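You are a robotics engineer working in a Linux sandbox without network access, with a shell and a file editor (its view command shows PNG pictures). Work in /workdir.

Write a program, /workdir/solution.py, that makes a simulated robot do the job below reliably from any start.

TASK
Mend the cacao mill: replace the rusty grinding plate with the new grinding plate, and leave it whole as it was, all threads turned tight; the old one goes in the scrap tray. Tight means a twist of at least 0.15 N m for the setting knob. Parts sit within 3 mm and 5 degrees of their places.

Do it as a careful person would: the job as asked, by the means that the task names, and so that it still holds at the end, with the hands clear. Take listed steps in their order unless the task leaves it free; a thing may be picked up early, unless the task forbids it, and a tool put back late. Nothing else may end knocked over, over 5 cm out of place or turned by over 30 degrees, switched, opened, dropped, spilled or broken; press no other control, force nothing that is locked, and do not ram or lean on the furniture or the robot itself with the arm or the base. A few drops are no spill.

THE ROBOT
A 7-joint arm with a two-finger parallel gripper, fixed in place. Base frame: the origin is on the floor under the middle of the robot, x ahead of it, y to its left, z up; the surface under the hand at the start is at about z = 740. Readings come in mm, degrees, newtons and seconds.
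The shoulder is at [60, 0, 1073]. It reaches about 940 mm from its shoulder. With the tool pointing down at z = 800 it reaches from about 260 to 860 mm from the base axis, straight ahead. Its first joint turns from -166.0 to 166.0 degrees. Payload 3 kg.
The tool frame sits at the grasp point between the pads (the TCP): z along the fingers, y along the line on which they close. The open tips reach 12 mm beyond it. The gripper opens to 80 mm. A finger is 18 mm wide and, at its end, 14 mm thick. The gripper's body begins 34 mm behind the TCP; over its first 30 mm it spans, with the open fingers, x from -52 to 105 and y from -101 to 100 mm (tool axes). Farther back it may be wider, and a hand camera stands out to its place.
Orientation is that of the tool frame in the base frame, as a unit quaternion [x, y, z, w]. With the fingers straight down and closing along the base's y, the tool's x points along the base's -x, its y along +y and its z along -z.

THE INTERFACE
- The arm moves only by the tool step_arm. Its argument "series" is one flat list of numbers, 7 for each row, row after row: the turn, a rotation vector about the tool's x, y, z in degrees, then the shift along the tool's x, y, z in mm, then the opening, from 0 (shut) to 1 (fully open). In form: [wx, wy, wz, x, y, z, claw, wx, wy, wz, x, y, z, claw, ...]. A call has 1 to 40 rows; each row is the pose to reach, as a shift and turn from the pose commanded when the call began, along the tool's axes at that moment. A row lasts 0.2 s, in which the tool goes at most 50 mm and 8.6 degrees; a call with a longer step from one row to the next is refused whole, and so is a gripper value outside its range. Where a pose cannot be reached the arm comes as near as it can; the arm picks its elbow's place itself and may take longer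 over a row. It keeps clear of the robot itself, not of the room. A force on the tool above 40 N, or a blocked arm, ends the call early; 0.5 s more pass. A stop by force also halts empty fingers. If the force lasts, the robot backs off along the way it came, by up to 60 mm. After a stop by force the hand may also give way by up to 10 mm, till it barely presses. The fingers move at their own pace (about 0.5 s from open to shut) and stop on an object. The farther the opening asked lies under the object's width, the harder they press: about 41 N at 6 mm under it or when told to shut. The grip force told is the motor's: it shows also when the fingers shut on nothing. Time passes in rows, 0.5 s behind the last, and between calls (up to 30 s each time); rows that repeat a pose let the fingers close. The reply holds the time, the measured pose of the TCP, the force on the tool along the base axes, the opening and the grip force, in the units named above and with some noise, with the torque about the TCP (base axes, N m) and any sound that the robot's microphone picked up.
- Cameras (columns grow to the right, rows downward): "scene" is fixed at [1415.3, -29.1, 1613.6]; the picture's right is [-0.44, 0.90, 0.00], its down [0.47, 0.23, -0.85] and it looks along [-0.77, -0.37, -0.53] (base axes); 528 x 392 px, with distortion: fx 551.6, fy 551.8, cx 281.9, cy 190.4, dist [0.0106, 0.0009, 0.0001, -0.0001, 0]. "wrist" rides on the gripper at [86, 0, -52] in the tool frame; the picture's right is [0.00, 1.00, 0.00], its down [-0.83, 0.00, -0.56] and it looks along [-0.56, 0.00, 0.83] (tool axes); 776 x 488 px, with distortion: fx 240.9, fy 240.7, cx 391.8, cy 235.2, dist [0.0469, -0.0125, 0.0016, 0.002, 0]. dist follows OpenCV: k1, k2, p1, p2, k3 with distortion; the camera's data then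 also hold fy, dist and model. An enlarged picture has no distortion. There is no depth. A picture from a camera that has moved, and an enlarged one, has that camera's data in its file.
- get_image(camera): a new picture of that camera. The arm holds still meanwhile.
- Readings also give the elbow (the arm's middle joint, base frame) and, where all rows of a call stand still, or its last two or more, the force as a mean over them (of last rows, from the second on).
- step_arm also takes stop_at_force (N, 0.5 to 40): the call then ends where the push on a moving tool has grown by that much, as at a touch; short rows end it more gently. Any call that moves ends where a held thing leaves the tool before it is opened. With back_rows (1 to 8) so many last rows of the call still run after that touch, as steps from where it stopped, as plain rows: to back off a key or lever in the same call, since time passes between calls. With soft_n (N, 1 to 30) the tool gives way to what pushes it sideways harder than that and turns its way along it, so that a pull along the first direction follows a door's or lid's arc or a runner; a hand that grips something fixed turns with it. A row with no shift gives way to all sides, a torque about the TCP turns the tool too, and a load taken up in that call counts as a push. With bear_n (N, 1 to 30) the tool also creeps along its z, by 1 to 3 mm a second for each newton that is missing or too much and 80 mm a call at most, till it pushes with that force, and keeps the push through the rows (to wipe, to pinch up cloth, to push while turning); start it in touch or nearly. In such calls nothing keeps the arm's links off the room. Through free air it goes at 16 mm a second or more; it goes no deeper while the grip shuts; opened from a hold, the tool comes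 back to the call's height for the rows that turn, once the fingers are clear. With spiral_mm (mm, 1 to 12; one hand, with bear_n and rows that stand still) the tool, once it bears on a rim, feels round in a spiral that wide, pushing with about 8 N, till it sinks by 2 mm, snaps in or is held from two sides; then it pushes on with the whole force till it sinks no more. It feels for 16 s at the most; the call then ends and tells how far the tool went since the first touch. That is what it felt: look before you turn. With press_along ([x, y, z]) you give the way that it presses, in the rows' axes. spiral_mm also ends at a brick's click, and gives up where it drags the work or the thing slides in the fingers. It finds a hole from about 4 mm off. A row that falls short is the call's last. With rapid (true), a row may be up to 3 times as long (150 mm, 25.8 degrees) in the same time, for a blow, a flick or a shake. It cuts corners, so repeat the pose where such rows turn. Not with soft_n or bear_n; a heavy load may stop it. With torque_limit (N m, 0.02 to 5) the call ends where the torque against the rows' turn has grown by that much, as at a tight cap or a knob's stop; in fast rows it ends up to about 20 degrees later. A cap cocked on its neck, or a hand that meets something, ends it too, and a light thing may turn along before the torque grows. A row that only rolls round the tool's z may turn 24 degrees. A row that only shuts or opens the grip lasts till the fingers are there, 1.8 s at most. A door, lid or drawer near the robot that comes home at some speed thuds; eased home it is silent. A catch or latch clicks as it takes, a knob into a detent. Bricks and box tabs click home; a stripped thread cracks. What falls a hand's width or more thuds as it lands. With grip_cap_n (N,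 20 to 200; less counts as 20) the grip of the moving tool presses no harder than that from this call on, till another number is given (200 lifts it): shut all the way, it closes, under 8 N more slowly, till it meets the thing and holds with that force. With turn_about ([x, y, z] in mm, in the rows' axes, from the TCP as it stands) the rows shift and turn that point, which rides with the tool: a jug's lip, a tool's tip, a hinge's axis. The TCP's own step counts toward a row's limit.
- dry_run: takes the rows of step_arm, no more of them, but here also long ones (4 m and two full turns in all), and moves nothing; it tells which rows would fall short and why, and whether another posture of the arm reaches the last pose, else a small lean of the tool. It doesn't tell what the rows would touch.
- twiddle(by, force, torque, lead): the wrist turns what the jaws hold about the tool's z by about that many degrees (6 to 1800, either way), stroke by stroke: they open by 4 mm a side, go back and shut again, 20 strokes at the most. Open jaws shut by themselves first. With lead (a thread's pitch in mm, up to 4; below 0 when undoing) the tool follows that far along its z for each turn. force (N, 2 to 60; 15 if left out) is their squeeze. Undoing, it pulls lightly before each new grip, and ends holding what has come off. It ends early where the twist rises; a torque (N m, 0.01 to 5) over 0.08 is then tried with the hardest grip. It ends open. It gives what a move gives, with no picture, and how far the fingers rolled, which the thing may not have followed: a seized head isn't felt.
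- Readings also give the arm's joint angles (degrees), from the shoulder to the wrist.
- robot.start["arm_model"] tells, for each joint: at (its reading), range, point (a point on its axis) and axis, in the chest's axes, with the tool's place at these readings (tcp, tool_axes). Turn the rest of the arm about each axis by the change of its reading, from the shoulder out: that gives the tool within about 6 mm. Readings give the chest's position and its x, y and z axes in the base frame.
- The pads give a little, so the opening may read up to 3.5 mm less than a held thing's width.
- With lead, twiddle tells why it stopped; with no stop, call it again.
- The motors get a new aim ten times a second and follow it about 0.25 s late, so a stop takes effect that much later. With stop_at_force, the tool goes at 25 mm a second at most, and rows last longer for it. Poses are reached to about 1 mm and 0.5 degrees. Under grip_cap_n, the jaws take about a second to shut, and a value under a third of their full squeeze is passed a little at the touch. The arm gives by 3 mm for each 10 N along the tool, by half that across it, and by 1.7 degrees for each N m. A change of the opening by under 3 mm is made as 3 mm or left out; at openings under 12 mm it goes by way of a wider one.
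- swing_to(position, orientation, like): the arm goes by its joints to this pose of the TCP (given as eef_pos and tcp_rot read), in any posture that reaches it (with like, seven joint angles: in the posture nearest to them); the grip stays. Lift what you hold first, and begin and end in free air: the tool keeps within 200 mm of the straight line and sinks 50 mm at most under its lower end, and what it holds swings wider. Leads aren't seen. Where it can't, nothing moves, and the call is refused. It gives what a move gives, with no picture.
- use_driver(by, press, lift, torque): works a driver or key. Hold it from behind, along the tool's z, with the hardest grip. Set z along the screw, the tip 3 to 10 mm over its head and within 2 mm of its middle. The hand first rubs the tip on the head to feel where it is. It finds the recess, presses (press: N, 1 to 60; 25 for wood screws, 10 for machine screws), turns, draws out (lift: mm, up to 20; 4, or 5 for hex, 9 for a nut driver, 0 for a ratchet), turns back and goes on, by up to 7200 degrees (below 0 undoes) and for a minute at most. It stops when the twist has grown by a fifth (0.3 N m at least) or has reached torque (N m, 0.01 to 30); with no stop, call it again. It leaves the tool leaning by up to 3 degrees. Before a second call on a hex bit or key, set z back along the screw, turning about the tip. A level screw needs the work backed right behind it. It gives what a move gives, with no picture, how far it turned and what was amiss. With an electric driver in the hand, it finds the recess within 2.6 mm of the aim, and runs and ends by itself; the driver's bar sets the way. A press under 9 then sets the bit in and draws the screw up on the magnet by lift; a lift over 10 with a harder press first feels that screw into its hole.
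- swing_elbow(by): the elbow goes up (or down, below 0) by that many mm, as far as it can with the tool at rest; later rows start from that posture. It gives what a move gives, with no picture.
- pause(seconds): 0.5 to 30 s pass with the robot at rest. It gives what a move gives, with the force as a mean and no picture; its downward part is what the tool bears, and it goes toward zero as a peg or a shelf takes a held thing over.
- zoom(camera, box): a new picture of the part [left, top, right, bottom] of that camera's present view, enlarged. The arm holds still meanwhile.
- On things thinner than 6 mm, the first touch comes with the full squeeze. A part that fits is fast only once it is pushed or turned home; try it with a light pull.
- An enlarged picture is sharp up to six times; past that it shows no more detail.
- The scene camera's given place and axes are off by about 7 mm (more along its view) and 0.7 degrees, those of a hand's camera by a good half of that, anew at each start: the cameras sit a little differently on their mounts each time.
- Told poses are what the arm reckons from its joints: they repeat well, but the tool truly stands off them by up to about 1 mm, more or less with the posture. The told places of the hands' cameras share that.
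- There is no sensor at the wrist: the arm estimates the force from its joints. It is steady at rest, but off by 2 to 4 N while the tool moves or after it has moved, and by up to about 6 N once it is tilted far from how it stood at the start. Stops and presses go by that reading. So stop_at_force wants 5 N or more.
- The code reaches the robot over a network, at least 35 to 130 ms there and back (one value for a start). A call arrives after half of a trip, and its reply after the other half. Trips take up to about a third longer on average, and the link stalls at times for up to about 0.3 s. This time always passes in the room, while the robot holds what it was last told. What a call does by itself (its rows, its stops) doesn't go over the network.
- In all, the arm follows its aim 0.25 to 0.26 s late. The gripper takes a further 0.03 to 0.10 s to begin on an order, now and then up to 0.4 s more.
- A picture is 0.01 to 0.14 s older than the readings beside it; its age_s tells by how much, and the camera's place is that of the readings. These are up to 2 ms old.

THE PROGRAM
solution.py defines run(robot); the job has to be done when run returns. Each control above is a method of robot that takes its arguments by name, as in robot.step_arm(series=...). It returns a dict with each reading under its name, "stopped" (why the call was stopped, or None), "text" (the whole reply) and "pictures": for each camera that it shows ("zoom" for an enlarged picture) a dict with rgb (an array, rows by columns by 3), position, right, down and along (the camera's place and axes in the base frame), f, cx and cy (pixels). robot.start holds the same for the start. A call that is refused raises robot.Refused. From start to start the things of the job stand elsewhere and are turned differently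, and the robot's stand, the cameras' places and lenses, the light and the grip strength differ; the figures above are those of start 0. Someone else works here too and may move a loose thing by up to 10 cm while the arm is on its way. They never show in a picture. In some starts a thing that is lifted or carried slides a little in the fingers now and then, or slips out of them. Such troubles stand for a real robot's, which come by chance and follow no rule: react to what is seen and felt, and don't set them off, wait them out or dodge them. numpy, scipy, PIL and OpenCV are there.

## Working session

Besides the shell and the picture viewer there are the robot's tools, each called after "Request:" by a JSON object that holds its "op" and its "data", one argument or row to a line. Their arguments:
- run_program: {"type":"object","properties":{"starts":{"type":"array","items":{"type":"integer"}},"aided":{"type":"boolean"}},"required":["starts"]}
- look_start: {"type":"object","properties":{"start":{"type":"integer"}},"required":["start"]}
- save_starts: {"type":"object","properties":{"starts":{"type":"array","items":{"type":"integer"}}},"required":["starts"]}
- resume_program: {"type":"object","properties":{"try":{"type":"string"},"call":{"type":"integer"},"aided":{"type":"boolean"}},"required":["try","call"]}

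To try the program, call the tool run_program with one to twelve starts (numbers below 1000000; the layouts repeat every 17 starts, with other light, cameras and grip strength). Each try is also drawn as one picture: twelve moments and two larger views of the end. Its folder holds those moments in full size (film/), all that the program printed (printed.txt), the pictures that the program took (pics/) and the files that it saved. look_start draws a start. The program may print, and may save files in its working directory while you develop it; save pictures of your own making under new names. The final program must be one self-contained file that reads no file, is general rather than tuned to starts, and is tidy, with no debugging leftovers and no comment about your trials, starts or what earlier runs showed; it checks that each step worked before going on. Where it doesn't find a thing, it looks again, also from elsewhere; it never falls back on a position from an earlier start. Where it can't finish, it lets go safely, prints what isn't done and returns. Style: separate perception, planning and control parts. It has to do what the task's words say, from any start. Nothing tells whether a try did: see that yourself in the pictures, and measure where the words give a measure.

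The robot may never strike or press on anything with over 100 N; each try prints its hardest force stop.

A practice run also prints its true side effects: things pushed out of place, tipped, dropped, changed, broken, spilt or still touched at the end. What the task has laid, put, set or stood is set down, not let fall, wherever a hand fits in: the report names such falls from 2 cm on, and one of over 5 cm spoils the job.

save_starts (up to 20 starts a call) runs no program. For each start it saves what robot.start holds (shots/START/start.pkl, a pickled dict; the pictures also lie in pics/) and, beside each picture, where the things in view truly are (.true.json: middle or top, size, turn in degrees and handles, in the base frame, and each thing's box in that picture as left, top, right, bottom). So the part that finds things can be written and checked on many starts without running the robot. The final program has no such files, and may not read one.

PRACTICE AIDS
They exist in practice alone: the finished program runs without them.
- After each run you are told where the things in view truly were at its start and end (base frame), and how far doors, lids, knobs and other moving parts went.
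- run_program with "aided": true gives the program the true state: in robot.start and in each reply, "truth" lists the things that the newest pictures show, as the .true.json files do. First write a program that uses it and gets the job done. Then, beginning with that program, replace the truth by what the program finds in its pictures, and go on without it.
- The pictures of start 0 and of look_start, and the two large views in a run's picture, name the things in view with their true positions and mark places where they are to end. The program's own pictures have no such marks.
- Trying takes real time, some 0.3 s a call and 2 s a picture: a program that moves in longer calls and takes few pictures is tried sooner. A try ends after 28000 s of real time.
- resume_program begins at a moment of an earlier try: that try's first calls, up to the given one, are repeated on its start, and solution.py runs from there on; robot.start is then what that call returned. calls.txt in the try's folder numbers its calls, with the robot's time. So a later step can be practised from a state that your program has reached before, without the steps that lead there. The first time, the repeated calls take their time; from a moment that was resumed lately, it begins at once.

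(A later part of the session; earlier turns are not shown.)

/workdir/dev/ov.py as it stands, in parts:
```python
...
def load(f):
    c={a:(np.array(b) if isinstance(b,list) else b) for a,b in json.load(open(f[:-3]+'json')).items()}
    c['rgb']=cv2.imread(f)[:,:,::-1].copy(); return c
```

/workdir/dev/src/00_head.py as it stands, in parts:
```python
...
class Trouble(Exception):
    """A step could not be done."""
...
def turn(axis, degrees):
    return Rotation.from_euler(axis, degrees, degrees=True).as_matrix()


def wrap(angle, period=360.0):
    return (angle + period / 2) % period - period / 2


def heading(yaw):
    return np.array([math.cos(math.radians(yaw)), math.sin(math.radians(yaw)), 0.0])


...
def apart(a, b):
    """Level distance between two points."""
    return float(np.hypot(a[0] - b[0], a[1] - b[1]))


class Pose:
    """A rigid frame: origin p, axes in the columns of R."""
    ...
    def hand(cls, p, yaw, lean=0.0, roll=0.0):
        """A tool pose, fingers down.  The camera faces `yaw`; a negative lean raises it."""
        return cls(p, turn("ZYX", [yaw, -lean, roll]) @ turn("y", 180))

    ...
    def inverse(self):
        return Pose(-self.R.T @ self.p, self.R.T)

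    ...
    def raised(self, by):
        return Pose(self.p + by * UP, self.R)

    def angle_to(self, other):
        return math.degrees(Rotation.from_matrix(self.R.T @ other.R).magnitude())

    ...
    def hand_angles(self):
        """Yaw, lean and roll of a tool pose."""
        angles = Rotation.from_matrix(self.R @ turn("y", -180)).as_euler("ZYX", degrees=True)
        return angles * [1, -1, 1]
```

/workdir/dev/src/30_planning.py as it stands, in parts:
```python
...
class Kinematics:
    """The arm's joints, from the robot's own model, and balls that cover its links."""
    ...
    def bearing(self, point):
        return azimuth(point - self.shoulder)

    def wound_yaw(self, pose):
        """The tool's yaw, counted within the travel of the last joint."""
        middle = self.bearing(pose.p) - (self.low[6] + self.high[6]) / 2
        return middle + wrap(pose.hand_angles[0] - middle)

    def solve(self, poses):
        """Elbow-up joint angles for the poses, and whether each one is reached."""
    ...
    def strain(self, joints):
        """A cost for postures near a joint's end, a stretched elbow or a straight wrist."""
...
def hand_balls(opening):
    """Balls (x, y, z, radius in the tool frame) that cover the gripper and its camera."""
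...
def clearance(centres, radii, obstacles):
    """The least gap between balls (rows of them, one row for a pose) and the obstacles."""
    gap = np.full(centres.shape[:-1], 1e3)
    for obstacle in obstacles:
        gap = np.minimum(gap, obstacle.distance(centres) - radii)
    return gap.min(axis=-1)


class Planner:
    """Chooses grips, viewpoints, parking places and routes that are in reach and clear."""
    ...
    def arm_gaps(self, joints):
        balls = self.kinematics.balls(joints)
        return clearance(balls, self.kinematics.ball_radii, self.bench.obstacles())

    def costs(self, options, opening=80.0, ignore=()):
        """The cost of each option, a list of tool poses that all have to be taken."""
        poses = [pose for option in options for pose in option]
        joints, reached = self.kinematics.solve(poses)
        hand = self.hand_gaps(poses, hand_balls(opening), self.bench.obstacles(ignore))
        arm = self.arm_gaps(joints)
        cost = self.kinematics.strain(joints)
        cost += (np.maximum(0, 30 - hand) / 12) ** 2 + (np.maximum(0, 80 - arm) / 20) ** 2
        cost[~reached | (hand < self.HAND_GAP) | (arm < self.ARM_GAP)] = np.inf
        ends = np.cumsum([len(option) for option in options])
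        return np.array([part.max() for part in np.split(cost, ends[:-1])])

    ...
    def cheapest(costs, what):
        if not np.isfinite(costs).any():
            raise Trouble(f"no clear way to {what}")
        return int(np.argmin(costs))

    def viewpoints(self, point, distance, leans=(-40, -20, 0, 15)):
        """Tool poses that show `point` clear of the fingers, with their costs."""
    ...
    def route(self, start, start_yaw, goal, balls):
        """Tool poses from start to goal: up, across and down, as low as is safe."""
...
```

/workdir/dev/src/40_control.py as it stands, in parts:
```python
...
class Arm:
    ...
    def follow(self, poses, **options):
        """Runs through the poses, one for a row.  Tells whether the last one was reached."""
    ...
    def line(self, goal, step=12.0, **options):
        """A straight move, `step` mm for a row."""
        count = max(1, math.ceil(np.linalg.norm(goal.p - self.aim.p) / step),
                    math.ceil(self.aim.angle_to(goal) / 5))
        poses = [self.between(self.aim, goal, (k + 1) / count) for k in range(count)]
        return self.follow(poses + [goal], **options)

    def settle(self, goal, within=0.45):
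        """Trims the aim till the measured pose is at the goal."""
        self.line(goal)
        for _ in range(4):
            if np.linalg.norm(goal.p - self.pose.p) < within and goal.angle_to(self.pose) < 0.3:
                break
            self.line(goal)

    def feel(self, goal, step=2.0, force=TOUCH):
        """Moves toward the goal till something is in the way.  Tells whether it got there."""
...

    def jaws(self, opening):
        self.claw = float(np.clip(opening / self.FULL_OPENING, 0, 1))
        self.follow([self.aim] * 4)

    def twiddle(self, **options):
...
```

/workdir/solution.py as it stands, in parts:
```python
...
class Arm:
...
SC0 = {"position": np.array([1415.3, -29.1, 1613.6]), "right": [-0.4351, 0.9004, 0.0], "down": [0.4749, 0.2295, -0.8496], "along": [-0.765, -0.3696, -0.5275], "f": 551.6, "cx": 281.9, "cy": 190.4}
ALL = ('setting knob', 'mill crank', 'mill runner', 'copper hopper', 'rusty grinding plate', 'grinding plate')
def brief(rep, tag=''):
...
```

```bash
cd /workdir/dev/src; cat > 10_things.py <<'EOF'
class Box:
    def __init__(self, low, high, pose=Pose()):
        self.low, self.high, self.pose = np.array(low, float), np.array(high, float), pose

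    def placed(self, pose):
        return Box(self.low, self.high, pose @ self.pose)

    def distance(self, points):
        local = (points - self.pose.p) @ self.pose.R
        out = np.maximum(self.low - local, local - self.high)
        return np.linalg.norm(np.maximum(out, 0), axis=-1) + np.minimum(out.max(axis=-1), 0)


class Drum:
    """A cylinder about its frame's z, hollow where it has a bore."""

    def __init__(self, radius, bottom, top, bore=0.0, pose=Pose()):
        self.radius, self.bottom, self.top, self.bore, self.pose = radius, bottom, top, bore, pose

    def placed(self, pose):
        return Drum(self.radius, self.bottom, self.top, self.bore, pose @ self.pose)

    def distance(self, points):
        local = (points - self.pose.p) @ self.pose.R
        r, z = np.hypot(local[..., 0], local[..., 1]), local[..., 2]
        side = np.maximum(r - self.radius, self.bore - r) if self.bore else r - self.radius
        end = np.maximum(z - self.top, self.bottom - z)
        outside = np.hypot(np.maximum(side, 0), np.maximum(end, 0))
        return outside + np.minimum(np.maximum(side, end), 0)


# =============================================================================================
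# The things of the job.  Each has its origin under its axis, and z up as it sits on the mill.
# =============================================================================================

CAMERA_AT = np.array([86.0, 0.0, -52.0])
TABLE_Z, BOARD_THICKNESS = 740.0, 12.0
SPINDLE_TOP, THREAD_PITCH = 156.0, 1.25


@dataclass(eq=False)
class Thing:
    name: str
    solids: list
    symmetry: float = 0.0       # the turn about z that leaves it the same; 0 for any
    seat: float = 0.0           # height of its origin on the mill, over the board
    grip_height: float = 0.0
    width: float = 0.0          # between the fingers
    grip_yaws: tuple = ()
    leans: tuple = (0,)
    balls: list = field(default_factory=list)
    footprint: list = field(default_factory=list)


ANY_YAW = tuple(range(0, 360, 15))
STAND = Thing("stand", [Box((-75, -75, 0), (75, 75, 10)), Drum(64, 0, 24), Drum(24, 0, 46),
                        Drum(4, 0, SPINDLE_TOP)], symmetry=90)
TRAY = Thing("scrap tray", [Box((-60, -60, 0), (60, 60, 20))], symmetry=90)
LEAFLET = Thing("leaflet", [Box((-210, -12, 0), (210, 0, 300), Pose((0, 0, 0), turn("x", 28))),
                            Box((-210, -200, 0), (210, -70, 130))], symmetry=360)
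KNOB = Thing("setting knob", [Drum(14.5, 0, 24)], seat=141, grip_height=21, width=28.3,
             grip_yaws=ANY_YAW, balls=[(0, 0, 12, 17)], footprint=[(0, 0, 15)])
CRANK = Thing("crank", [Box((-15, -15, 0), (15, 15, 16)), Box((15, -8, 0), (90, 8, 6)),
                        Drum(12, 6, 46, pose=Pose((81, 0, 0)))],
              symmetry=360, seat=125, grip_height=14, width=29.4, grip_yaws=(0, 180),
              balls=[(0, 0, 12, 20), (30, 0, 5, 10), (55, 0, 5, 10), (81, 0, 10, 15), (81, 0, 35, 15)],
              footprint=[(0, 0, 21), (42, 0, 14), (81, 0, 14)])
RUNNER = Thing("runner", [Drum(29.5, 0, 56), Drum(12, 0, 75)], symmetry=90, seat=62,
               grip_height=76, width=15.7, grip_yaws=(0, 90, 180, 270), leans=(0, 10, -10, 18, -18),
               balls=[(x, y, z, 16) for x, y in ((16, 0), (-16, 0), (0, 16), (0, -16)) for z in (14, 42)],
               footprint=[(0, 0, 30)])
PLATE_SHAPE = dict(solids=[Drum(28, 0, 16)], symmetry=90, seat=46, grip_height=17, width=55.4,
                   grip_yaws=ANY_YAW, leans=(-42,), footprint=[(0, 0, 28)],
                   balls=[(x, y, 8, 13) for x, y in ((17, 0), (-17, 0), (0, 17), (0, -17))])
OLD_PLATE = Thing("rusty plate", **PLATE_SHAPE)
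NEW_PLATE = Thing("new plate", **PLATE_SHAPE)


class Bench:
    """Where the things are believed to be."""

    def __init__(self):
        self.where = {}
        self.board = None       # a Box
        self.crank_yaw = None

    @property
    def level(self):
        return self.where[STAND].p[2]

    def seat(self, part, yaw):
        return Pose.level(self.where[STAND].p + part.seat * UP, yaw)

    def on_mill(self, part):
        return part in self.where and apart(self.where[part].p, self.where[STAND].p) < 12

    def obstacles(self, ignore=()):
        return [solid.placed(pose) for thing, pose in self.where.items() if thing not in ignore
                for solid in thing.solids]


EOF
cat > /workdir/dev/stub.py <<'EOF'
import pickle
TN = {KNOB: 'setting knob', CRANK: 'mill crank', RUNNER: 'mill runner', OLD_PLATE: 'rusty grinding plate', NEW_PLATE: 'grinding plate', TRAY: 'scrap tray', STAND: 'cacao mill stand', LEAFLET: 'leaflet'}
TC = {KNOB: (0, 0, 12), CRANK: (39.5, 0, 23), RUNNER: (0, 0, 37.5), OLD_PLATE: (0, 0, 8), NEW_PLATE: (0, 0, 8), TRAY: (0, 0, 10), STAND: (0, 0, 78)}
LOG = []
class Job:
    def __init__(s, robot):
        s.robot = robot; s.arm = Arm(robot); s.bench = Bench(); s.kin = Kinematics(robot.start); s.plan = Planner(s.kin, s.bench)
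        s.T = {}; s.note(robot.start); s.held = None; s.t = 0
        r = s.arm.read
        def read(rep):
            r(rep); s.t = rep['t']
            extra = [l for l in rep['text'].split('\n') if l.startswith(('sound', 'heard', 'micro'))]
            if (rep['stopped'] and 'as much as was asked' not in rep['stopped']) or extra: print('   !!', rep['t'], rep['stopped'], extra)
        s.arm.read = read
    def note(s, rep):
        for t in rep.get('truth', []): s.T[t['name']] = t
    def true(s, th):
        t = s.T[TN[th]]
        R = turn('z', t['yaw'])
        if th is CRANK: R = R @ turn('y', t['tilt'])
        if th is NEW_PLATE and t['tilt'] > 3: R = Rotation.from_rotvec(-t['tilt'] * heading(s.myaw), degrees=True).as_matrix() @ R
        return Pose(np.array(t['centre']) - R @ TC[th], R)
    def shot(s, tag, P=None, size=None):
        if P is None: rep = s.robot.get_image(camera='wrist'); pic = rep['pictures']['wrist']
        else:
            d = (s.arm.pose.inverse() @ P) - CAMERA_AT; z = d @ [-0.5618, 0, 0.8273]
            u, v = 391.8 + 240.9 * d[1] / z, 235.2 + 240.9 * (d @ [-0.8273, 0, -0.5618]) / z
            h = min(240, max(41, 240.9 * size / z)); w = h * 776 / 488
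            u = np.clip(u, w, 776 - w); v = np.clip(v, h, 488 - h)
            rep = s.robot.zoom(camera='wrist', box=[int(u - w), int(v - h), int(u + w), int(v + h)]); pic = rep['pictures']['zoom']
        s.note(rep)
        pic = dict(pic); pic['rgb'] = cv2.imencode('.png', pic['rgb'][:, :, ::-1])[1]
        LOG.append(dict(tag=tag, pic=pic, truth=dict(s.T), p=s.arm.pose.p, R=s.arm.pose.R, opening=s.arm.opening, q=s.arm.joints))
    def say(s, *a):
        print('%6.1f' % s.t, *a, 'tcp', s.arm.pose.p.round(1), s.arm.pose.hand_angles.round(1), 'q', s.arm.joints.round().astype(int), 'F', s.arm.force.round(1), 'o', s.arm.opening, 'gap %d' % s.plan.arm_gaps(s.arm.joints[None])[0])
    def inhand(s, tag):
        th = s.held; s.shot(tag + ' ' + th.name, s.arm.pose @ s.hold @ [0, 0, 10 if th is not RUNNER else 30], 42)
        e = s.arm.pose @ s.hold; t = s.T[TN[th]]
        print('       held', tag, th.name, 'err', (np.array(t['centre']) - e @ TC[th]).round(1), 'yaw', round(wrap(t['yaw'] - e.yaw)), 'tilt', t['tilt'], round(e.tilt, 1))
    def balls(s):
        b = hand_balls(s.arm.opening)
        if s.held:
            c = np.array(s.held.balls, float); c[:, :3] = s.hold @ c[:, :3]; b = np.vstack([b, c])
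        return b
    def travel(s, goal):
        a = s.arm
        y = s.kin.bearing(a.pose.p) - a.joints[6]; y += wrap(a.aim.hand_angles[0] - y)
        path = s.plan.route(a.aim, y, goal, s.balls())
        if not a.follow(path + [goal]): s.say('travel fell short', goal.p.round(), goal.hand_angles.round()); raise Trouble('travel')
    def grips(s, th, at, leans=None):
        return [Pose.hand(at @ [0, 0, th.grip_height + 0.1 * abs(l) * (th is RUNNER)], at.yaw + y, l) for y in th.grip_yaws for l in (leans or th.leans)]
    def lift_of(s, th): return SPINDLE_TOP - th.seat + 12
    def pick(s, th, g, hover, opening):
        a = s.arm; a.claw = opening / 80
        s.travel(g.raised(hover)); s.shot('hover ' + th.name, s.bench.where[th] @ [0, 0, 12 if th is not RUNNER else 50], 60)
        t = s.true(th); old = s.bench.where[th]
        if apart(t.p, old.p) > 2.5: print('   MOVED', th.name, (t.p - old.p).round(), t.tilt); s.bench.where[th] = t; return False
        a.line(g.raised(25)); a.feel(g, 3); a.settle(g); s.shot('at ' + th.name, s.bench.where[th] @ [0, 0, 12 if th is not RUNNER else 50], 45)
        t = s.true(th)
        if apart(t.p, old.p) > 2.5: print('   MOVED late', th.name, (t.p - old.p).round(), t.tilt); s.bench.where[th] = t; a.line(g.raised(hover)); return False
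        if th is KNOB and s.bench.on_mill(th):
            for k in range(4):
                r = a.twiddle(by=-1080, lead=-THREAD_PITCH, force=30); s.say('twiddle', r['stopped'], r.get('fingers rolled'))
                if r['stopped']: break
            a.jaws(0); s.shot('off'); at = s.true(th)
        else:
            a.jaws(0); s.shot('gripped ' + th.name, s.bench.where[th] @ [0, 0, 12 if th is not RUNNER else 50], 45); at = s.true(th)
        s.say('gripped', th.name)
        s.hold = a.pose.inverse() @ at; s.held = th; del s.bench.where[th]
        return True
    def mill_pick(s, th):
        at = s.bench.where[th]; G = s.grips(th, at); h = s.lift_of(th)
        c = s.plan.costs([[g, g.raised(h)] for g in G], th.width + 20, ignore=(th, STAND, RUNNER, OLD_PLATE, NEW_PLATE))
        if th is CRANK: c[1] += 1
        if th is RUNNER: c += [abs(g.hand_angles[1]) / 15 for g in G]
        if th is KNOB: c += [abs(wrap(g.hand_angles[0] - s.kin.bearing(g.p) - 45)) / 90 for g in G]
        g = G[s.plan.cheapest(c, th.name)]; print('cost', c.min())
        s.pick(th, g, max(h, 45), min(80, th.width + 24))
        s.arm.line(s.arm.aim.raised(h if th is not KNOB else 25), 7); s.inhand('lifted')
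        s.yaw0 = getattr(s, 'yaw0', {}); s.yaw0[th] = at.yaw
    def park(s, th):
        b = s.bench; M = b.where[STAND]; now = s.arm.pose @ s.hold
        obs = b.obstacles(); C = []
        for x, y in itertools.product(range(-370, 371, 20), range(-175, 100, 20)):
            p = Pose.level(M.p, s.myaw) @ [x, y, 0]
            if not 420 < np.hypot(*p[:2]) < 860: continue
            for dy in ((0,) if th is not CRANK else (0, 45, -45, 90, -90)):
                P = Pose.level(p, now.yaw + dy)
                f = np.array(th.footprint, float); pts = P @ np.c_[f[:, :2], np.full(len(f), 5)]
                loc = Pose.level(M.p, s.myaw).inverse() @ pts
                edge = (np.minimum(np.minimum(400 - abs(loc[:, 0]), loc[:, 1] + 205), 125 - loc[:, 1]) - f[:, 2]).min()
                gap = clearance(pts, f[:, 2], obs)
                if edge < 15 or gap < 30: continue
                c = apart(p, now.p) / 200 + (max(0, 70 - gap) / 25) ** 2 + (max(0, 45 - edge) / 20) ** 2 + abs(dy) / 180
                if NEW_PLATE in b.where: c += (max(0, 150 - apart(p, b.where[NEW_PLATE].p)) / 30) ** 2
                C.append((c, P))
        C.sort(key=lambda c: c[0]); C = C[:200]
        G = [P @ s.hold.inverse() for _, P in C]
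        c = s.plan.costs([[g, g.raised(50)] for g in G], th.width + 24) + [c for c, _ in C]
        k = s.plan.cheapest(c, 'park'); print('park cost', c[k], (Pose.level(M.p, s.myaw).inverse() @ C[k][1].p).round())
        s.put(th, C[k][1], 40)
    def put(s, th, P, hover):
        a = s.arm; g = P @ s.hold.inverse()
        s.travel(g.raised(hover)); s.inhand('over spot')
        a.line(g.raised(8)); ok = a.feel(g.raised(-5)); s.say('down', ok, round(a.pose.p[2] - g.p[2], 1))
        a.jaws(min(80, th.width + 20)); s.held = None
        a.line(a.aim.raised(hover + 10)); s.shot('left ' + th.name, P @ [0, 0, 12 if th is not RUNNER else 50], 60); s.bench.where[th] = s.true(th)
        print('       placed err', (s.bench.where[th].p - P.p).round(1), s.T[TN[th]]['tilt'])
    def bench_pick(s, th, yaws):
        for _ in range(3):
            at = s.bench.where[th]; O = []; h = s.lift_of(th)
            for g in s.grips(th, at):
                for y in yaws:
                    d = s.bench.seat(th, y if y is not None else at.yaw) @ at.inverse() @ g; O.append((g, d))
            c = s.plan.costs([[g, g.raised(45)] for g, d in O], min(80, th.width + 24), ignore=(th,))
            c += s.plan.costs([[d, d.raised(h)] for g, d in O], min(80, th.width + 24), ignore=(th, STAND, RUNNER, OLD_PLATE, NEW_PLATE))
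            if th is CRANK: c[1] += 1
            if th is RUNNER: c += [abs(g.hand_angles[1]) / 15 for g, d in O]
            if th is KNOB: c += [abs(wrap(d.hand_angles[0] - s.kin.bearing(d.p) - 45)) / 90 for g, d in O]
            c += [abs(s.kin.wound_yaw(g) - s.kin.wound_yaw(d)) / 180 for g, d in O]
            k = s.plan.cheapest(c, th.name); g, d = O[k]; print('cost', c[k])
            if s.pick(th, g, 45, min(80, th.width + 24)): break
        s.arm.line(s.arm.aim.raised(40), 10); s.inhand('lifted')
        return (d @ g.inverse() @ at).yaw
    def insert(s, th, yaw):
        a = s.arm; P = s.bench.seat(th, yaw); g = P @ s.hold.inverse(); h = s.lift_of(th)
        s.travel(g.raised(h)); a.settle(g.raised(h)); s.inhand('over mill'); s.shot('over mill wide')
        a.settle(g.raised(h - 9))
        ok = a.feel(g.raised(-4), 2.5); s.say('inserted', th.name, ok, round(a.pose.p[2] - g.p[2], 1)); s.inhand('in')
        if th is KNOB:
            for k in range(4):
                r = a.twiddle(by=1080, lead=THREAD_PITCH, force=30, torque=0.3); s.say('twiddle', r['text'].split('\n')[-4:]); s.shot('screwed'); print(s.T['setting knob'], s.T['mill crank'])
                if r['stopped']: break
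        a.jaws(min(80, th.width + 20)); s.held = None
        a.line(a.aim.raised(max(h, 45))); s.shot('seated ' + th.name, P @ [0, 0, 12 if th is not RUNNER else 50], 60); s.bench.where[th] = s.true(th)
        print('       seated err', (s.bench.where[th].p - P.p).round(1), round(wrap(s.bench.where[th].yaw - yaw)), s.T[TN[th]]['tilt'])
    def run(s):
        b = s.bench; a = s.arm
        m = s.T['mill runner']; s.myaw = m['yaw']; M = b.where[STAND] = Pose.level(m['centre'][:2] + [752], m['yaw'])
        for th in (KNOB, CRANK, RUNNER, OLD_PLATE, NEW_PLATE): b.where[th] = s.true(th)
        b.where[TRAY] = Pose.level(s.T['scrap']['top'][:2] + [752], s.T['scrap']['yaw'])
        def leaf():
            if 'leaflet' in s.T:
                t = s.T['leaflet']; b.where[LEAFLET] = Pose.level(t['centre'][:2] + [740], t['yaw'] + 180) @ Pose((0, 96, 0))
        leaf()
        P, c = s.plan.viewpoints(M @ [100, 0, 0], 430, leans=(-20, -10, 0))
        c += [abs(wrap(p.hand_angles[0] - s.myaw - 90)) / 30 for p in P]
        s.travel(P[s.plan.cheapest(c, 'survey')]); s.shot('survey'); s.say('survey'); leaf()
        P, c = s.plan.viewpoints(M.p, 270); used = []
        for k in range(4):
            cc = c + [sum(3 * math.exp(-(p.angle_to(u) / 70) ** 2) for u in used) for p in P]
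            used.append(P[s.plan.cheapest(cc, 'view')])
        for p in sorted(used, key=s.kin.wound_yaw):
            s.travel(p); s.shot('calib'); s.shot('calibzoom', M @ [0, 0, 30], 125); s.say('calib'); leaf()
        s.shot('fingers', a.pose.p, 40)
        for th in (KNOB, CRANK, RUNNER): s.mill_pick(th); s.park(th)
        s.mill_pick(OLD_PLATE)
        t = s.T['scrap']; b.where[TRAY] = Pose.level(t['top'][:2] + [752], t['yaw'])
        O = [Pose.level(b.where[TRAY].p + 4 * UP, y) for y in range(0, 360, 10)]; G = [P @ s.hold.inverse() for P in O]
        c = s.plan.costs([[g, g.raised(50)] for g in G], 80, ignore=(TRAY,)) + [abs(s.kin.wound_yaw(g) - s.kin.wound_yaw(a.pose)) / 180 for g in G]
        print('tray cost', c.min()); s.put(OLD_PLATE, O[s.plan.cheapest(c, 'tray')], 50)
        b.where[NEW_PLATE] = at = s.true(NEW_PLATE)
        if at.tilt > 3:
            G = [Pose.hand(at @ [0, 0, 15], s.myaw + y, l) for y in (90, 270) for l in (-20, -10, 0, 10, 20)]
            G = [g for g in G if abs(g.R[:, 2] @ at.R[:, 2]) > 0.93]
            c = s.plan.costs([[g, g.raised(45)] for g in G], 80, ignore=(NEW_PLATE,))
            s.pick(NEW_PLATE, G[s.plan.cheapest(c, 'tilted')], 45, 80); a.line(a.aim.raised(40)); s.inhand('lifted'); s.park(NEW_PLATE)
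        s.insert(NEW_PLATE, s.bench_pick(NEW_PLATE, [s.myaw + k for k in (0, 90, 180, 270)]))
        for th in (RUNNER, CRANK): s.insert(th, s.bench_pick(th, [s.myaw]))
        s.insert(KNOB, s.bench_pick(KNOB, [None]))

def run(robot):
    try: Job(robot).run()
    except Exception:
        import traceback, sys; traceback.print_exc(file=sys.stdout)
    pickle.dump(LOG, open('log.pkl', 'wb'))
EOF
cd /workdir; cat dev/src/00* dev/src/10* dev/src/30* dev/src/40* dev/stub.py > solution.py; python3 - <<'EOF'
import sys,pickle,time; sys.path.insert(0,'/workdir')
from solution import *
d=pickle.load(open('shots/0/start.pkl','rb')); k=Kinematics(d)
t=time.time()
q,ok=k.solve([Pose.hand((604.6,-467,810),90,-42),Pose.hand((605,-467,914),-90),Pose.hand((605,-380,860),-90,40),Pose.hand((705,-467,990),0),Pose.hand((705,-467,1030),0),Pose.hand((705,-467,914),0)]*100); print(q[:6].round(),ok[:6],k.strain(q[:6]),time.time()-t)
print(Pose.hand((0,0,0),30,-42,3).hand_angles, Pose.hand((0,0,0),0,-42).R)
EOF
```

```text
[[-14.  49. -28.  99. -49.  20. -75.]
 [-41.  39.   0.  84.   0.  56.  49.]
 [-17.  33. -15. 110. -60.  30. 113.]
 [-36.  65.  -0.  27.  -0.  87. -36.]
 [-36.  64.  -0.  23.  -0.  92. -36.]
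 [-36.  61.  -0.  45.  -0.  73. -36.]] [ True  True  True  True False  True] [7.02026900e-01 8.10638061e-09            inf            inf
            inf 9.90601339e-01] 0.12264323234558105
[ 30. -42.   3.] [[-0.74314483  0.         -0.66913061]
 [ 0.          1.          0.        ]
 [ 0.66913061  0.         -0.74314483]]
```

Request:
{"op": "run_program", "data": {
  "starts": [0],
  "aided": true
}}

```text
start 0: the program ran to its end; ended at 422 s after 163 calls; force stops 0; side effects: none; picture: runs/008_start0/film.png
truly, at the start (base frame, mm): grinding plate middle [469.0, -557.0, 760.0], turned -30.0 degrees; mill runner middle [605.0, -467.0, 851.0], turned -180.0 degrees; copper hopper middle [605.0, -467.0, 850.0], turned -180.0 degrees; mill crank middle [565.0, -467.0, 898.0], turned -180.0 degrees; setting knob middle [605.0, -467.0, 905.0], turned -180.0 degrees; rusty grinding plate middle [605.0, -467.0, 806.0], turned -180.0 degrees; scrap top [325.0, -427.0, 756.0], turned -180.0 degrees; scrap tray middle [325.0, -427.0, 762.0], turned -180.0 degrees; folded teal t-shirt middle [32.0, -413.0, 771.0], turned -179.0 degrees; folded white t-shirt middle [35.0, -411.0, 750.0], turned 179.0 degrees
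truly, at the end (base frame, mm): grinding plate middle [605.0, -467.0, 806.0], turned 0.0 degrees; mill runner middle [605.0, -468.0, 929.0], turned -180.0 degrees; copper hopper middle [605.0, -468.0, 928.0], turned -180.0 degrees; mill crank middle [495.0, -312.0, 775.0], turned -180.0 degrees; setting knob middle [735.0, -332.0, 764.0], turned -19.0 degrees; rusty grinding plate middle [326.0, -427.0, 764.0], turned -160.0 degrees; scrap top [325.0, -427.0, 756.0], turned -180.0 degrees; cacao mill stand middle [605.0, -467.0, 830.0], turned -180.0 degrees; cacao mill work board middle [605.0, -427.0, 746.0], turned -180.0 degrees; scrap tray middle [325.0, -427.0, 762.0], turned -180.0 degrees; leaflet middle [555.0, -835.0, 873.0], turned 180.0 degrees
lifted runner err [ 0.  -0.6 -0.8] yaw 0 tilt 0 0.1
park cost 2.256945627961507 [150. -55.   0.]
       held over spot runner err [-0.1 -0.9 -0.1] yaw 0 tilt 0 0.1
 302.2 down False 0.7 tcp [ 454.8 -413.   827.7] [90.2  0.2 -0.2] q [ -51   26    5  122   -3   31 -134] F [-0.8  0.2 -2. ] o 16.0 gap 114
       placed err [ 0.   0.  -0.5] 0
cost 3.6597903292808893
 326.6 gripped rusty plate tcp [ 605.  -467.5  814.9] [-120.   -41.8    0. ] q [-44  61 -10  64  49  79  50] F [-0.7  1.  -1.5] o 55.0 gap 42
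       held lifted rusty plate err [ 0.7 -0.4  0. ] yaw 0 tilt 0 0.0
tray cost 0.8443150866195362
       held over spot rusty plate err [1.1 0.1 0.1] yaw 0 tilt 0 0.1
 340.2 down False -0.1 tcp [ 326.  -427.9  772.8] [-100.1  -41.8   -0. ] q [-49  42 -18 106  35  76  12] F [-0.3  1.8 -4.3] o 55.0 gap 62
       placed err [1. 0. 0.] 0
cost 4.360140332784949
 353.3 gripped new plate tcp [ 468.8 -557.   768.9] [-165.2  -42.     0. ] q [-49  51 -14  92  75  53  52] F [-0.8  1.3 -2.1] o 55.7 gap 76
       held lifted new plate err [ 0.7 -1.1 -0.3] yaw 0 tilt 0 0.0
       held over mill new plate err [ 1.1 -0.4 -0.2] yaw 0 tilt 0 0.2
 376.6 inserted new plate False 0.2 tcp [ 605.4 -467.9  815.1] [-1.356e+02 -4.210e+01  1.000e-01] q [-42  54 -10  78  57  66  54] F [-0.4  0.  -4.7] o 55.7 gap 41
       held in new plate err [-0.1 -0.1 -0.2] yaw 0 tilt 0 0.2
       seated err [0. 0. 0.] 0 0
cost 0.04203683241051298
 401.0 gripped runner tcp [ 454.8 -411.9  827.6] [90.1 -0.1  0.1] q [ -54   26    7  123   -6   31 -132] F [ 1.3 -0.  -0.9] o 16.0 gap 95
       held lifted runner err [-0.5 -1.2 -0.2] yaw 0 tilt 0 0.1
       held over mill runner err [-0.5 -0.4 -0.3] yaw 0 tilt 0 0.1
 417.4 inserted runner False 78.5 tcp [ 604.9 -466.9  967.6] [90.1 -0.   0. ] q [ -48   36    9   82   -6   62 -127] F [-0.8  0.3 -4.3] o 16.0 gap 153
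       held in runner err [-0.2 -1.1 -1. ] yaw 0 tilt 0 0.1
       seated err [ 0.  -1.  77.5] 0 1
Traceback (most recent call last):
  File "solution.py", line 655, in run
    try: Job(robot).run()
         ~~~~~~~~~~~~~~^^
  File "solution.py", line 651, in run
    for th in (RUNNER, CRANK): s.insert(th, s.bench_pick(th, [s.myaw]))
                                            ~~~~~~~~~~~~^^^^^^^^^^^^^^
  File "solution.py", line 603, in bench_pick
    k = s.plan.cheapest(c, th.name); g, d = O[k]; print('cost', c[k])
  File "solution.py", line 344, in cheapest
    raise Trouble(f"no clear way to {what}")
<run_path>.Trouble: no clear way to crank
```

```bash
cd /workdir; d=$(ls -d runs/* | tail -1); cut -c1-210 $d/printed.txt
```

```text
   4.2 survey tcp [ 504.9 -523.3 1128.1] [-89.8  -0.   -0.2] q [-50  25   0  76   0  79  40] F [-0.  -0.9 -1.2] o 80.0 gap 305
   8.7 calib tcp [ 439.4 -562.4  875. ] [-1.50e+02 -4.01e+01  1.00e-01] q [-68  40   4  93  45  60  58] F [-0.   1.5 -1.6] o 80.0 gap 163
  14.3 calib tcp [ 605.9 -469.8  956.4] [-75.2   0.1  -0.2] q [-44  37   4  82  -3  61  36] F [-0.4 -0.9 -2. ] o 80.0 gap 133
  19.0 calib tcp [ 613.  -465.5  979.8] [15.1 15.   0.1] q [-64  34  27  90  -3  51 -56] F [-0.2  0.5 -2.5] o 80.0 gap 152
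  23.8 calib tcp [ 587.4 -402.6  969.7] [105.   -0.   -0.2] q [ -70   31   39   98  -22   59 -129] F [ 0.4  0.2 -1.6] o 80.0 gap 153
cost 1.9641837426125532
 108.8 twiddle None -891.0 tcp [ 604.9 -467.   917.1] [ 1.706e+02 -7.000e-01 -1.000e-01] q [ -63   43   29   84  -22   58 -199] F [ 0.8 -0.6 -0.4] o 44.5 gap 94
 182.6 twiddle None -890.0 tcp [ 605.2 -467.2  920.6] [160.2   0.3  -0.3] q [ -58   42   22   83  -17   59 -192] F [ 1.   0.2 -0.3] o 44.5 gap 96
   !! 227.1 it has come off its thread and is still held []
 227.1 twiddle it has come off its thread and is still held -540.0 tcp [ 605.8 -467.   928.1] [1.604e+02 1.000e-01 1.000e-01] q [ -57   40   21   83  -16   59 -192] F [ 0.5  0.  -1.9] o 28.5 gap 105
 228.4 gripped setting knob tcp [ 605.8 -467.   928.1] [1.604e+02 1.000e-01 1.000e-01] q [ -57   40   21   83  -16   59 -192] F [ 0.5  0.2 -2. ] o 28.2 gap 105
       held lifted setting knob err [-0.7  0.8 -0.8] yaw 0 tilt 1 0.0
park cost 1.6506667046984744 [-130. -135.    0.]
       held over spot setting knob err [ 0.1  0.8 -0.8] yaw 0 tilt 1 0.0
 238.6 down False 0.7 tcp [ 735.3 -331.8  773.8] [1.604e+02 1.000e-01 1.000e-01] q [ -39   62   19   68  -21   53 -177] F [ 0.6  0.5 -0.1] o 28.2 gap 79
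       placed err [0. 0. 0.] 0
cost 1.0345324687610384
 259.2 gripped crank tcp [ 605.  -466.3  890.2] [-0.2 -0.1 -0. ] q [-35  42  -7  85   6  54 -44] F [ 0.2 -0.6 -1.4] o 29.4 gap 76
       held lifted crank err [-0.1  0.2 -0.4] yaw 0 tilt 5 5.1
park cost 1.6852915438875158 [  70. -155.    0.]
       held over spot crank err [-0.6  0.   0.1] yaw 0 tilt 1 0.0
 270.5 down False 0.8 tcp [ 535.  -312.4  765.5] [ 0.2 -5.   0. ] q [-26  35  -6 118   2  31 -34] F [-2.3  0.6  0.9] o 29.4 gap 86
       placed err [-0.5  0.   0. ] 0
cost 0.05291327400615381
 289.5 gripped runner tcp [ 604.8 -467.2  889.5] [90.3  0.1 -0.2] q [ -46   42    6   85   -5   54 -128] F [ 1.3  0.1 -0.9] o 16.0 gap 74
       held lifted runner err [ 0.  -0.6 -0.8] yaw 0 tilt 0 0.1
park cost 2.256945627961507 [150. -55.   0.]
       held over spot runner err [-0.1 -0.9 -0.1] yaw 0 tilt 0 0.1
 302.2 down False 0.7 tcp [ 454.8 -413.   827.7] [90.2  0.2 -0.2] q [ -51   26    5  122   -3   31 -134] F [-0.8  0.2 -2. ] o 16.0 gap 114
       placed err [ 0.   0.  -0.5] 0
cost 3.6597903292808893
 326.6 gripped rusty plate tcp [ 605.  -467.5  814.9] [-120.   -41.8    0. ] q [-44  61 -10  64  49  79  50] F [-0.7  1.  -1.5] o 55.0 gap 42
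       held lifted rusty plate err [ 0.7 -0.4  0. ] yaw 0 tilt 0 0.0
tray cost 0.8443150866195362
       held over spot rusty plate err [1.1 0.1 0.1] yaw 0 tilt 0 0.1
 340.2 down False -0.1 tcp [ 326.  -427.9  772.8] [-100.1  -41.8   -0. ] q [-49  42 -18 106  35  76  12] F [-0.3  1.8 -4.3] o 55.0 gap 62
       placed err [1. 0. 0.] 0
cost 4.360140332784949
 353.3 gripped new plate tcp [ 468.8 -557.   768.9] [-165.2  -42.     0. ] q [-49  51 -14  92  75  53  52] F [-0.8  1.3 -2.1] o 55.7 gap 76
       held lifted new plate err [ 0.7 -1.1 -0.3] yaw 0 tilt 0 0.0
       held over mill new plate err [ 1.1 -0.4 -0.2] yaw 0 tilt 0 0.2
 376.6 inserted new plate False 0.2 tcp [ 605.4 -467.9  815.1] [-1.356e+02 -4.210e+01  1.000e-01] q [-42  54 -10  78  57  66  54] F [-0.4  0.  -4.7] o 55.7 gap 41
       held in new plate err [-0.1 -0.1 -0.2] yaw 0 tilt 0 0.2
       seated err [0. 0. 0.] 0 0
cost 0.04203683241051298
 401.0 gripped runner tcp [ 454.8 -411.9  827.6] [90.1 -0.1  0.1] q [ -54   26    7  123   -6   31 -132] F [ 1.3 -0.  -0.9] o 16.0 gap 95
       held lifted runner err [-0.5 -1.2 -0.2] yaw 0 tilt 0 0.1
       held over mill runner err [-0.5 -0.4 -0.3] yaw 0 tilt 0 0.1
 417.4 inserted runner False 78.5 tcp [ 604.9 -466.9  967.6] [90.1 -0.   0. ] q [ -48   36    9   82   -6   62 -127] F [-0.8  0.3 -4.3] o 16.0 gap 153
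       held in runner err [-0.2 -1.1 -1. ] yaw 0 tilt 0 0.1
       seated err [ 0.  -1.  77.5] 0 1
Traceback (most recent call last):
  File "solution.py", line 655, in run
    try: Job(robot).run()
         ~~~~~~~~~~~~~~^^
  File "solution.py", line 651, in run
    for th in (RUNNER, CRANK): s.insert(th, s.bench_pick(th, [s.myaw]))
                                            ~~~~~~~~~~~~^^^^^^^^^^^^^^
  File "solution.py", line 603, in bench_pick
    k = s.plan.cheapest(c, th.name); g, d = O[k]; print('cost', c[k])
  File "solution.py", line 344, in cheapest
    raise Trouble(f"no clear way to {what}")
<run_path>.Trouble: no clear way to crank
```

```bash
cd /workdir; tail -12 runs/008_start0/calls.txt; cat dev/src/00* dev/src/10* dev/src/30* dev/src/40* > solution.py; cat >> solution.py <<'EOF'
def run(robot):
    a = Arm(robot); a.claw = 0
    print(robot.start['text'])
    print(robot.dry_run(series=[0,0,0,0,0,-30,0, 0,0,0,300,0,-30,0, 0,0,0,0,500,-30,0, 0,0,170,0,0,-30,0]))
    G = lambda x, y, z: Pose.hand((605 + x, -467 + y, z), 90)
    for x, y in [(0, 0), (0, .7), (0, 1.4), (0, 2.1), (0, 2.8), (.7, 1), (1.4, 1), (-.7, 1), (-1.4, 1), (-2.1, 1), (0, -.7), (0, 0)]:
        a.line(G(x, y, 971), 3); a.settle(G(x, y, 971), 0.25); p = a.pose.p.copy(); an = a.pose.hand_angles
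        tip = a.pose @ [0, 0, 60]
        ok = a.line(G(x, y, 962), 1.5, stop_at_force=5)
        print(x, y, 'tip', (tip - [605, -467, 0]).round(2), ok, a.pose.p, (a.pose @ [0, 0, 60] - [605, -467, 0]).round(2), a.force)
    a.line(G(0, -1.5, 971), 3); a.settle(G(0, -1.5, 971), 0.25)
    print(a.line(G(0, -1.5, 962), 1.5, stop_at_force=5), a.pose.p)
    r = robot.step_arm(series=[0, 0, 0, 0, 0, 0, 0] * 10, bear_n=8, spiral_mm=3); print(r['text'])
    print([t for t in robot.get_image(camera='wrist')['truth'] if 'runner' in t['name']])
EOF
```

```text
152 410.8 s step_arm
153 411.8 s step_arm
154 411.8 s zoom
155 411.9 s get_image
156 412.9 s step_arm
157 413.8 s step_arm
158 416.3 s step_arm
159 417.4 s step_arm
160 417.4 s zoom
161 419.0 s step_arm
162 421.5 s step_arm
163 421.6 s zoom
```

Request:
{"op": "resume_program", "data": {
  "try": "008_start0",
  "call": 160,
  "aided": true
}}

```text
start 0: the program ran to its end; ended at 522 s after 88 calls; force stops 0; side effects: km runner is still touched; picture: runs/009_start0/film.png
truly, at the start (base frame, mm): grinding plate middle [469.0, -557.0, 760.0], turned -30.0 degrees; mill runner middle [605.0, -467.0, 851.0], turned -180.0 degrees; copper hopper middle [605.0, -467.0, 850.0], turned -180.0 degrees; mill crank middle [565.0, -467.0, 898.0], turned -180.0 degrees; setting knob middle [605.0, -467.0, 905.0], turned -180.0 degrees; rusty grinding plate middle [605.0, -467.0, 806.0], turned -180.0 degrees; scrap top [325.0, -427.0, 756.0], turned -180.0 degrees; scrap tray middle [325.0, -427.0, 762.0], turned -180.0 degrees; folded teal t-shirt middle [32.0, -413.0, 771.0], turned -179.0 degrees; folded white t-shirt middle [35.0, -411.0, 750.0], turned 179.0 degrees
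truly, at the end (base frame, mm): grinding plate middle [605.0, -467.0, 806.0], turned 0.0 degrees; mill runner middle [605.0, -468.0, 851.0], turned -180.0 degrees; copper hopper middle [605.0, -468.0, 850.0], turned -180.0 degrees; mill crank middle [495.0, -312.0, 775.0], turned -180.0 degrees; setting knob middle [735.0, -332.0, 764.0], turned -19.0 degrees; rusty grinding plate middle [326.0, -427.0, 764.0], turned -160.0 degrees; scrap top [325.0, -427.0, 756.0], turned -180.0 degrees; cacao mill stand middle [605.0, -467.0, 830.0], turned -180.0 degrees; cacao mill work board middle [605.0, -427.0, 746.0], turned -180.0 degrees; scrap tray middle [325.0, -427.0, 762.0], turned -180.0 degrees; leaflet middle [555.0, -835.0, 873.0], turned 180.0 degrees
, -427.0, 762.0], 'size': [120.0, 120.0, 20.0], 'yaw': -180.0, 'tilt': 0, 'foot_top_z': [752.0, 772.0]}, {'name': 'leaflet', 'centre': [555.0, -835.0, 873.0], 'size': [420.0, 193.0, 265.0], 'yaw': 180.0, 'tilt': 0, 'foot_top_z': [740.0, 1005.0]}], 'pictures': {}}
0 0 tip [-1.700e-01 -2.000e-01  9.111e+02] False [ 605.4 -467.2  967.8] [ 3.200e-01 -1.200e-01  9.078e+02] [-1.6 -0.2 -4.2]
0 0.7 tip [2.000e-02 6.800e-01 9.106e+02] True [ 605.3 -466.5  962.3] [2.200e-01 5.800e-01 9.023e+02] [ 0.3 -0.4 -5.3]
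0 1.4 tip [2.000e-01 1.100e+00 9.111e+02] False [ 604.7 -465.6  967.1] [-1.300e-01  1.400e+00  9.071e+02] [-0.3  0.5 -6.1]
0 2.1 tip [2.000e-01 1.930e+00 9.111e+02] False [ 605.1 -465.4  967.8] [-7.000e-02  1.770e+00  9.078e+02] [-0.7 -2.1 -3.9]
0 2.8 tip [3.000e-01 2.030e+00 9.098e+02] False [ 604.8 -464.4  967.6] [5.000e-02 2.180e+00 9.076e+02] [ 2.3 -2.2 -4.8]
0.7 1 tip [  1.02   1.58 911.  ] True [ 605.7 -465.6  961.5] [6.200e-01 1.480e+00 9.015e+02] [ 0.4 -0.5 -6.3]
1.4 1 tip [  0.92   1.28 910.8 ] False [ 606.3 -466.   967.6] [  1.22   1.08 907.6 ] [-0.7  0.3 -4.1]
-0.7 1 tip [-6.800e-01  5.500e-01  9.112e+02] False [ 604.9 -466.5  967.8] [-1.800e-01  5.800e-01  9.078e+02] [ 0.6 -0.2 -3.9]
-1.4 1 tip [-8.800e-01  1.020e+00  9.112e+02] False [ 603.8 -466.5  967.6] [-6.900e-01  5.000e-01  9.076e+02] [-0.2  0.  -3.4]
-2.1 1 tip [ -1.26   1.33 911.3 ] False [ 603.2 -465.7  967.6] [ -1.29   1.13 907.6 ] [ 1.9  1.6 -4.5]
0 -0.7 tip [-8.100e-01  8.400e-01  9.103e+02] False [ 604.3 -467.1  967.7] [-8.700e-01  2.400e-01  9.077e+02] [ 2.7  1.6 -4.7]
0 0 tip [-4.100e-01 -1.200e-01  9.109e+02] False [ 604.5 -467.1  967.7] [-3.300e-01 -1.000e-01  9.077e+02] [ 0.5  1.4 -4. ]
True [ 604.8 -468.4  962.8]
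t: 521.6
eef_pos: [604.9, -467.1, 889.6]
tcp_rot: [-0.707, 0.707, -0.016, -0.015]
ft_force: [-0.9, 0.6, -4.7]
mean force: [-1.1, 4.66, -3.07]
wrist_torque: [-0.01, 0.0, -0.06]
opening: 16.0
finger_force: 41.0
joint angles: [-46.2, 40.7, 7.4, 86.6, -8.5, 51.6, -125.4]
elbow: [253.1, -186.2, 1259.0]
joints allow a turn about the tool's z of: [270.0, -100.0]
the tool went since the first touch: [-0.3, 0.7, -31.1]
chest position: [0.2, -0.1, 1073.0]
chest axes: [[1.0, 0.0, -0.0001], [0.0, 1.0, 0.0], [0.0001, 0.0, 1.0]]
stopped in row 10: it sank and bears again, or is held from two sides; the commanded pose is now the measured one
[{'name': 'mill runner', 'centre': [605.0, -468.0, 851.0], 'size': [56.0, 56.0, 75.0], 'yaw': -180.0, 'tilt': 0, 'foot_top_z': [814.0, 889.0]}]
```

```bash
cd /workdir; d=$(ls -d runs/* | tail -1); head -c 1500 $d/printed.txt
```

```text
3.13 times; it has an f, cx and cy of its own
{'stopped': None, 'text': 'would fall short: row 2, 3 (row 2: the arm is stretched; short by 188.0 mm and 0.0 degrees; another posture of the arm reaches the last pose)', 'would fall short': 'row 2, 3 (row 2: the arm is stretched; short by 188.0 mm and 0.0 degrees; another posture of the arm reaches the last pose)', 'truth': [{'name': 'grinding plate', 'centre': [605.0, -467.0, 806.0], 'size': [56.0, 56.0, 16.0], 'yaw': 0.0, 'tilt': 0, 'foot_top_z': [798.0, 814.0]}, {'name': 'mill runner', 'centre': [605.0, -468.0, 929.0], 'size': [56.0, 56.0, 75.0], 'yaw': -180.0, 'tilt': 0, 'foot_top_z': [892.0, 967.0]}, {'name': 'copper hopper', 'centre': [605.0, -468.0, 928.0], 'size': [59.0, 56.0, 40.0], 'yaw': -180.0, 'tilt': 0, 'foot_top_z': [908.0, 948.0]}, {'name': 'mill crank', 'centre': [495.0, -312.0, 775.0], 'size': [108.0, 30.0, 46.0], 'yaw': -180.0, 'tilt': 0, 'foot_top_z':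 [752.0, 798.0]}, {'name': 'setting knob', 'centre': [735.0, -332.0, 764.0], 'size': [29.0, 29.0, 24.0], 'yaw': -19.0, 'tilt': 0, 'foot_top_z': [752.0, 776.0]}, {'name': 'rusty grinding plate', 'centre': [326.0, -427.0, 764.0], 'size': [56.0, 56.0, 16.0], 'yaw': -160.0, 'tilt': 0, 'foot_top_z': [756.0, 772.0]}, {'name': 'scrap', 'top': [325.0, -427.0, 756.0], 'size': [114.0, 114.0], 'yaw': -180.0}, {'name': 'cacao mill stand', 'centre': [605.0, -467.0, 830.0], 'size': [150.0, 150.0, 156.0], 'yaw': -180.0, 'tilt': 0, 'foot_top_z': [752.0, 908.0]}, {'name': 'cacao m
```

```bash
cd /workdir; python3 - <<'EOF'
import re
p='dev/src/40_control.py'; s=open(p).read()
s=s.replace('''    def jaws(self''','''    def spiral(self, width, force=8.0):
        """Presses straight down and feels round for a hole."""
        along = [float(v) for v in self.aim.R.T @ -UP]
        self.follow([self.aim] * 10, bear_n=force, spiral_mm=width, press_along=along)
        self.aim = self.pose

    def jaws(self''')
open(p,'w').write(s)
p='dev/src/30_planning.py'; s=open(p).read()
s=s.replace("(np.maximum(0, 80 - arm) / 20) ** 2","(np.maximum(0, 65 - arm) / 15) ** 2")
open(p,'w').write(s)
p='dev/stub.py'; s=open(p).read()
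s=s.replace('''        if th is KNOB:
            for k in range(4):
                r = a.twiddle(by=1080''','''        for k in range(3):
            if a.pose.p[2] - g.p[2] < (2 if th is not KNOB else 10): break
            a.spiral(3); s.say('spiral', round(a.pose.p[2] - g.p[2], 1)); s.inhand('spiral')
        if th is KNOB:
            for k in range(4):
                r = a.twiddle(by=1080''')
s=s.replace("r['text'].split('\\n')[-4:]","r['stopped'], r.get('fingers rolled'), r['wrist_torque']").replace("print(s.T['setting knob'], s.T['mill crank'])","print([(s.T[n]['centre'], s.T[n]['yaw'], s.T[n]['tilt']) for n in ('setting knob', 'mill crank')])")
s=s.replace("LOG = []","LOG = []\nnp.set_printoptions(suppress=True)")
s=s.replace("    pickle.dump(LOG","    print('END')\n    pickle.dump(LOG")
open(p,'w').write(s)
EOF
cat dev/src/00* dev/src/10* dev/src/30* dev/src/40* dev/stub.py > solution.py
```

```text
(no output)
```

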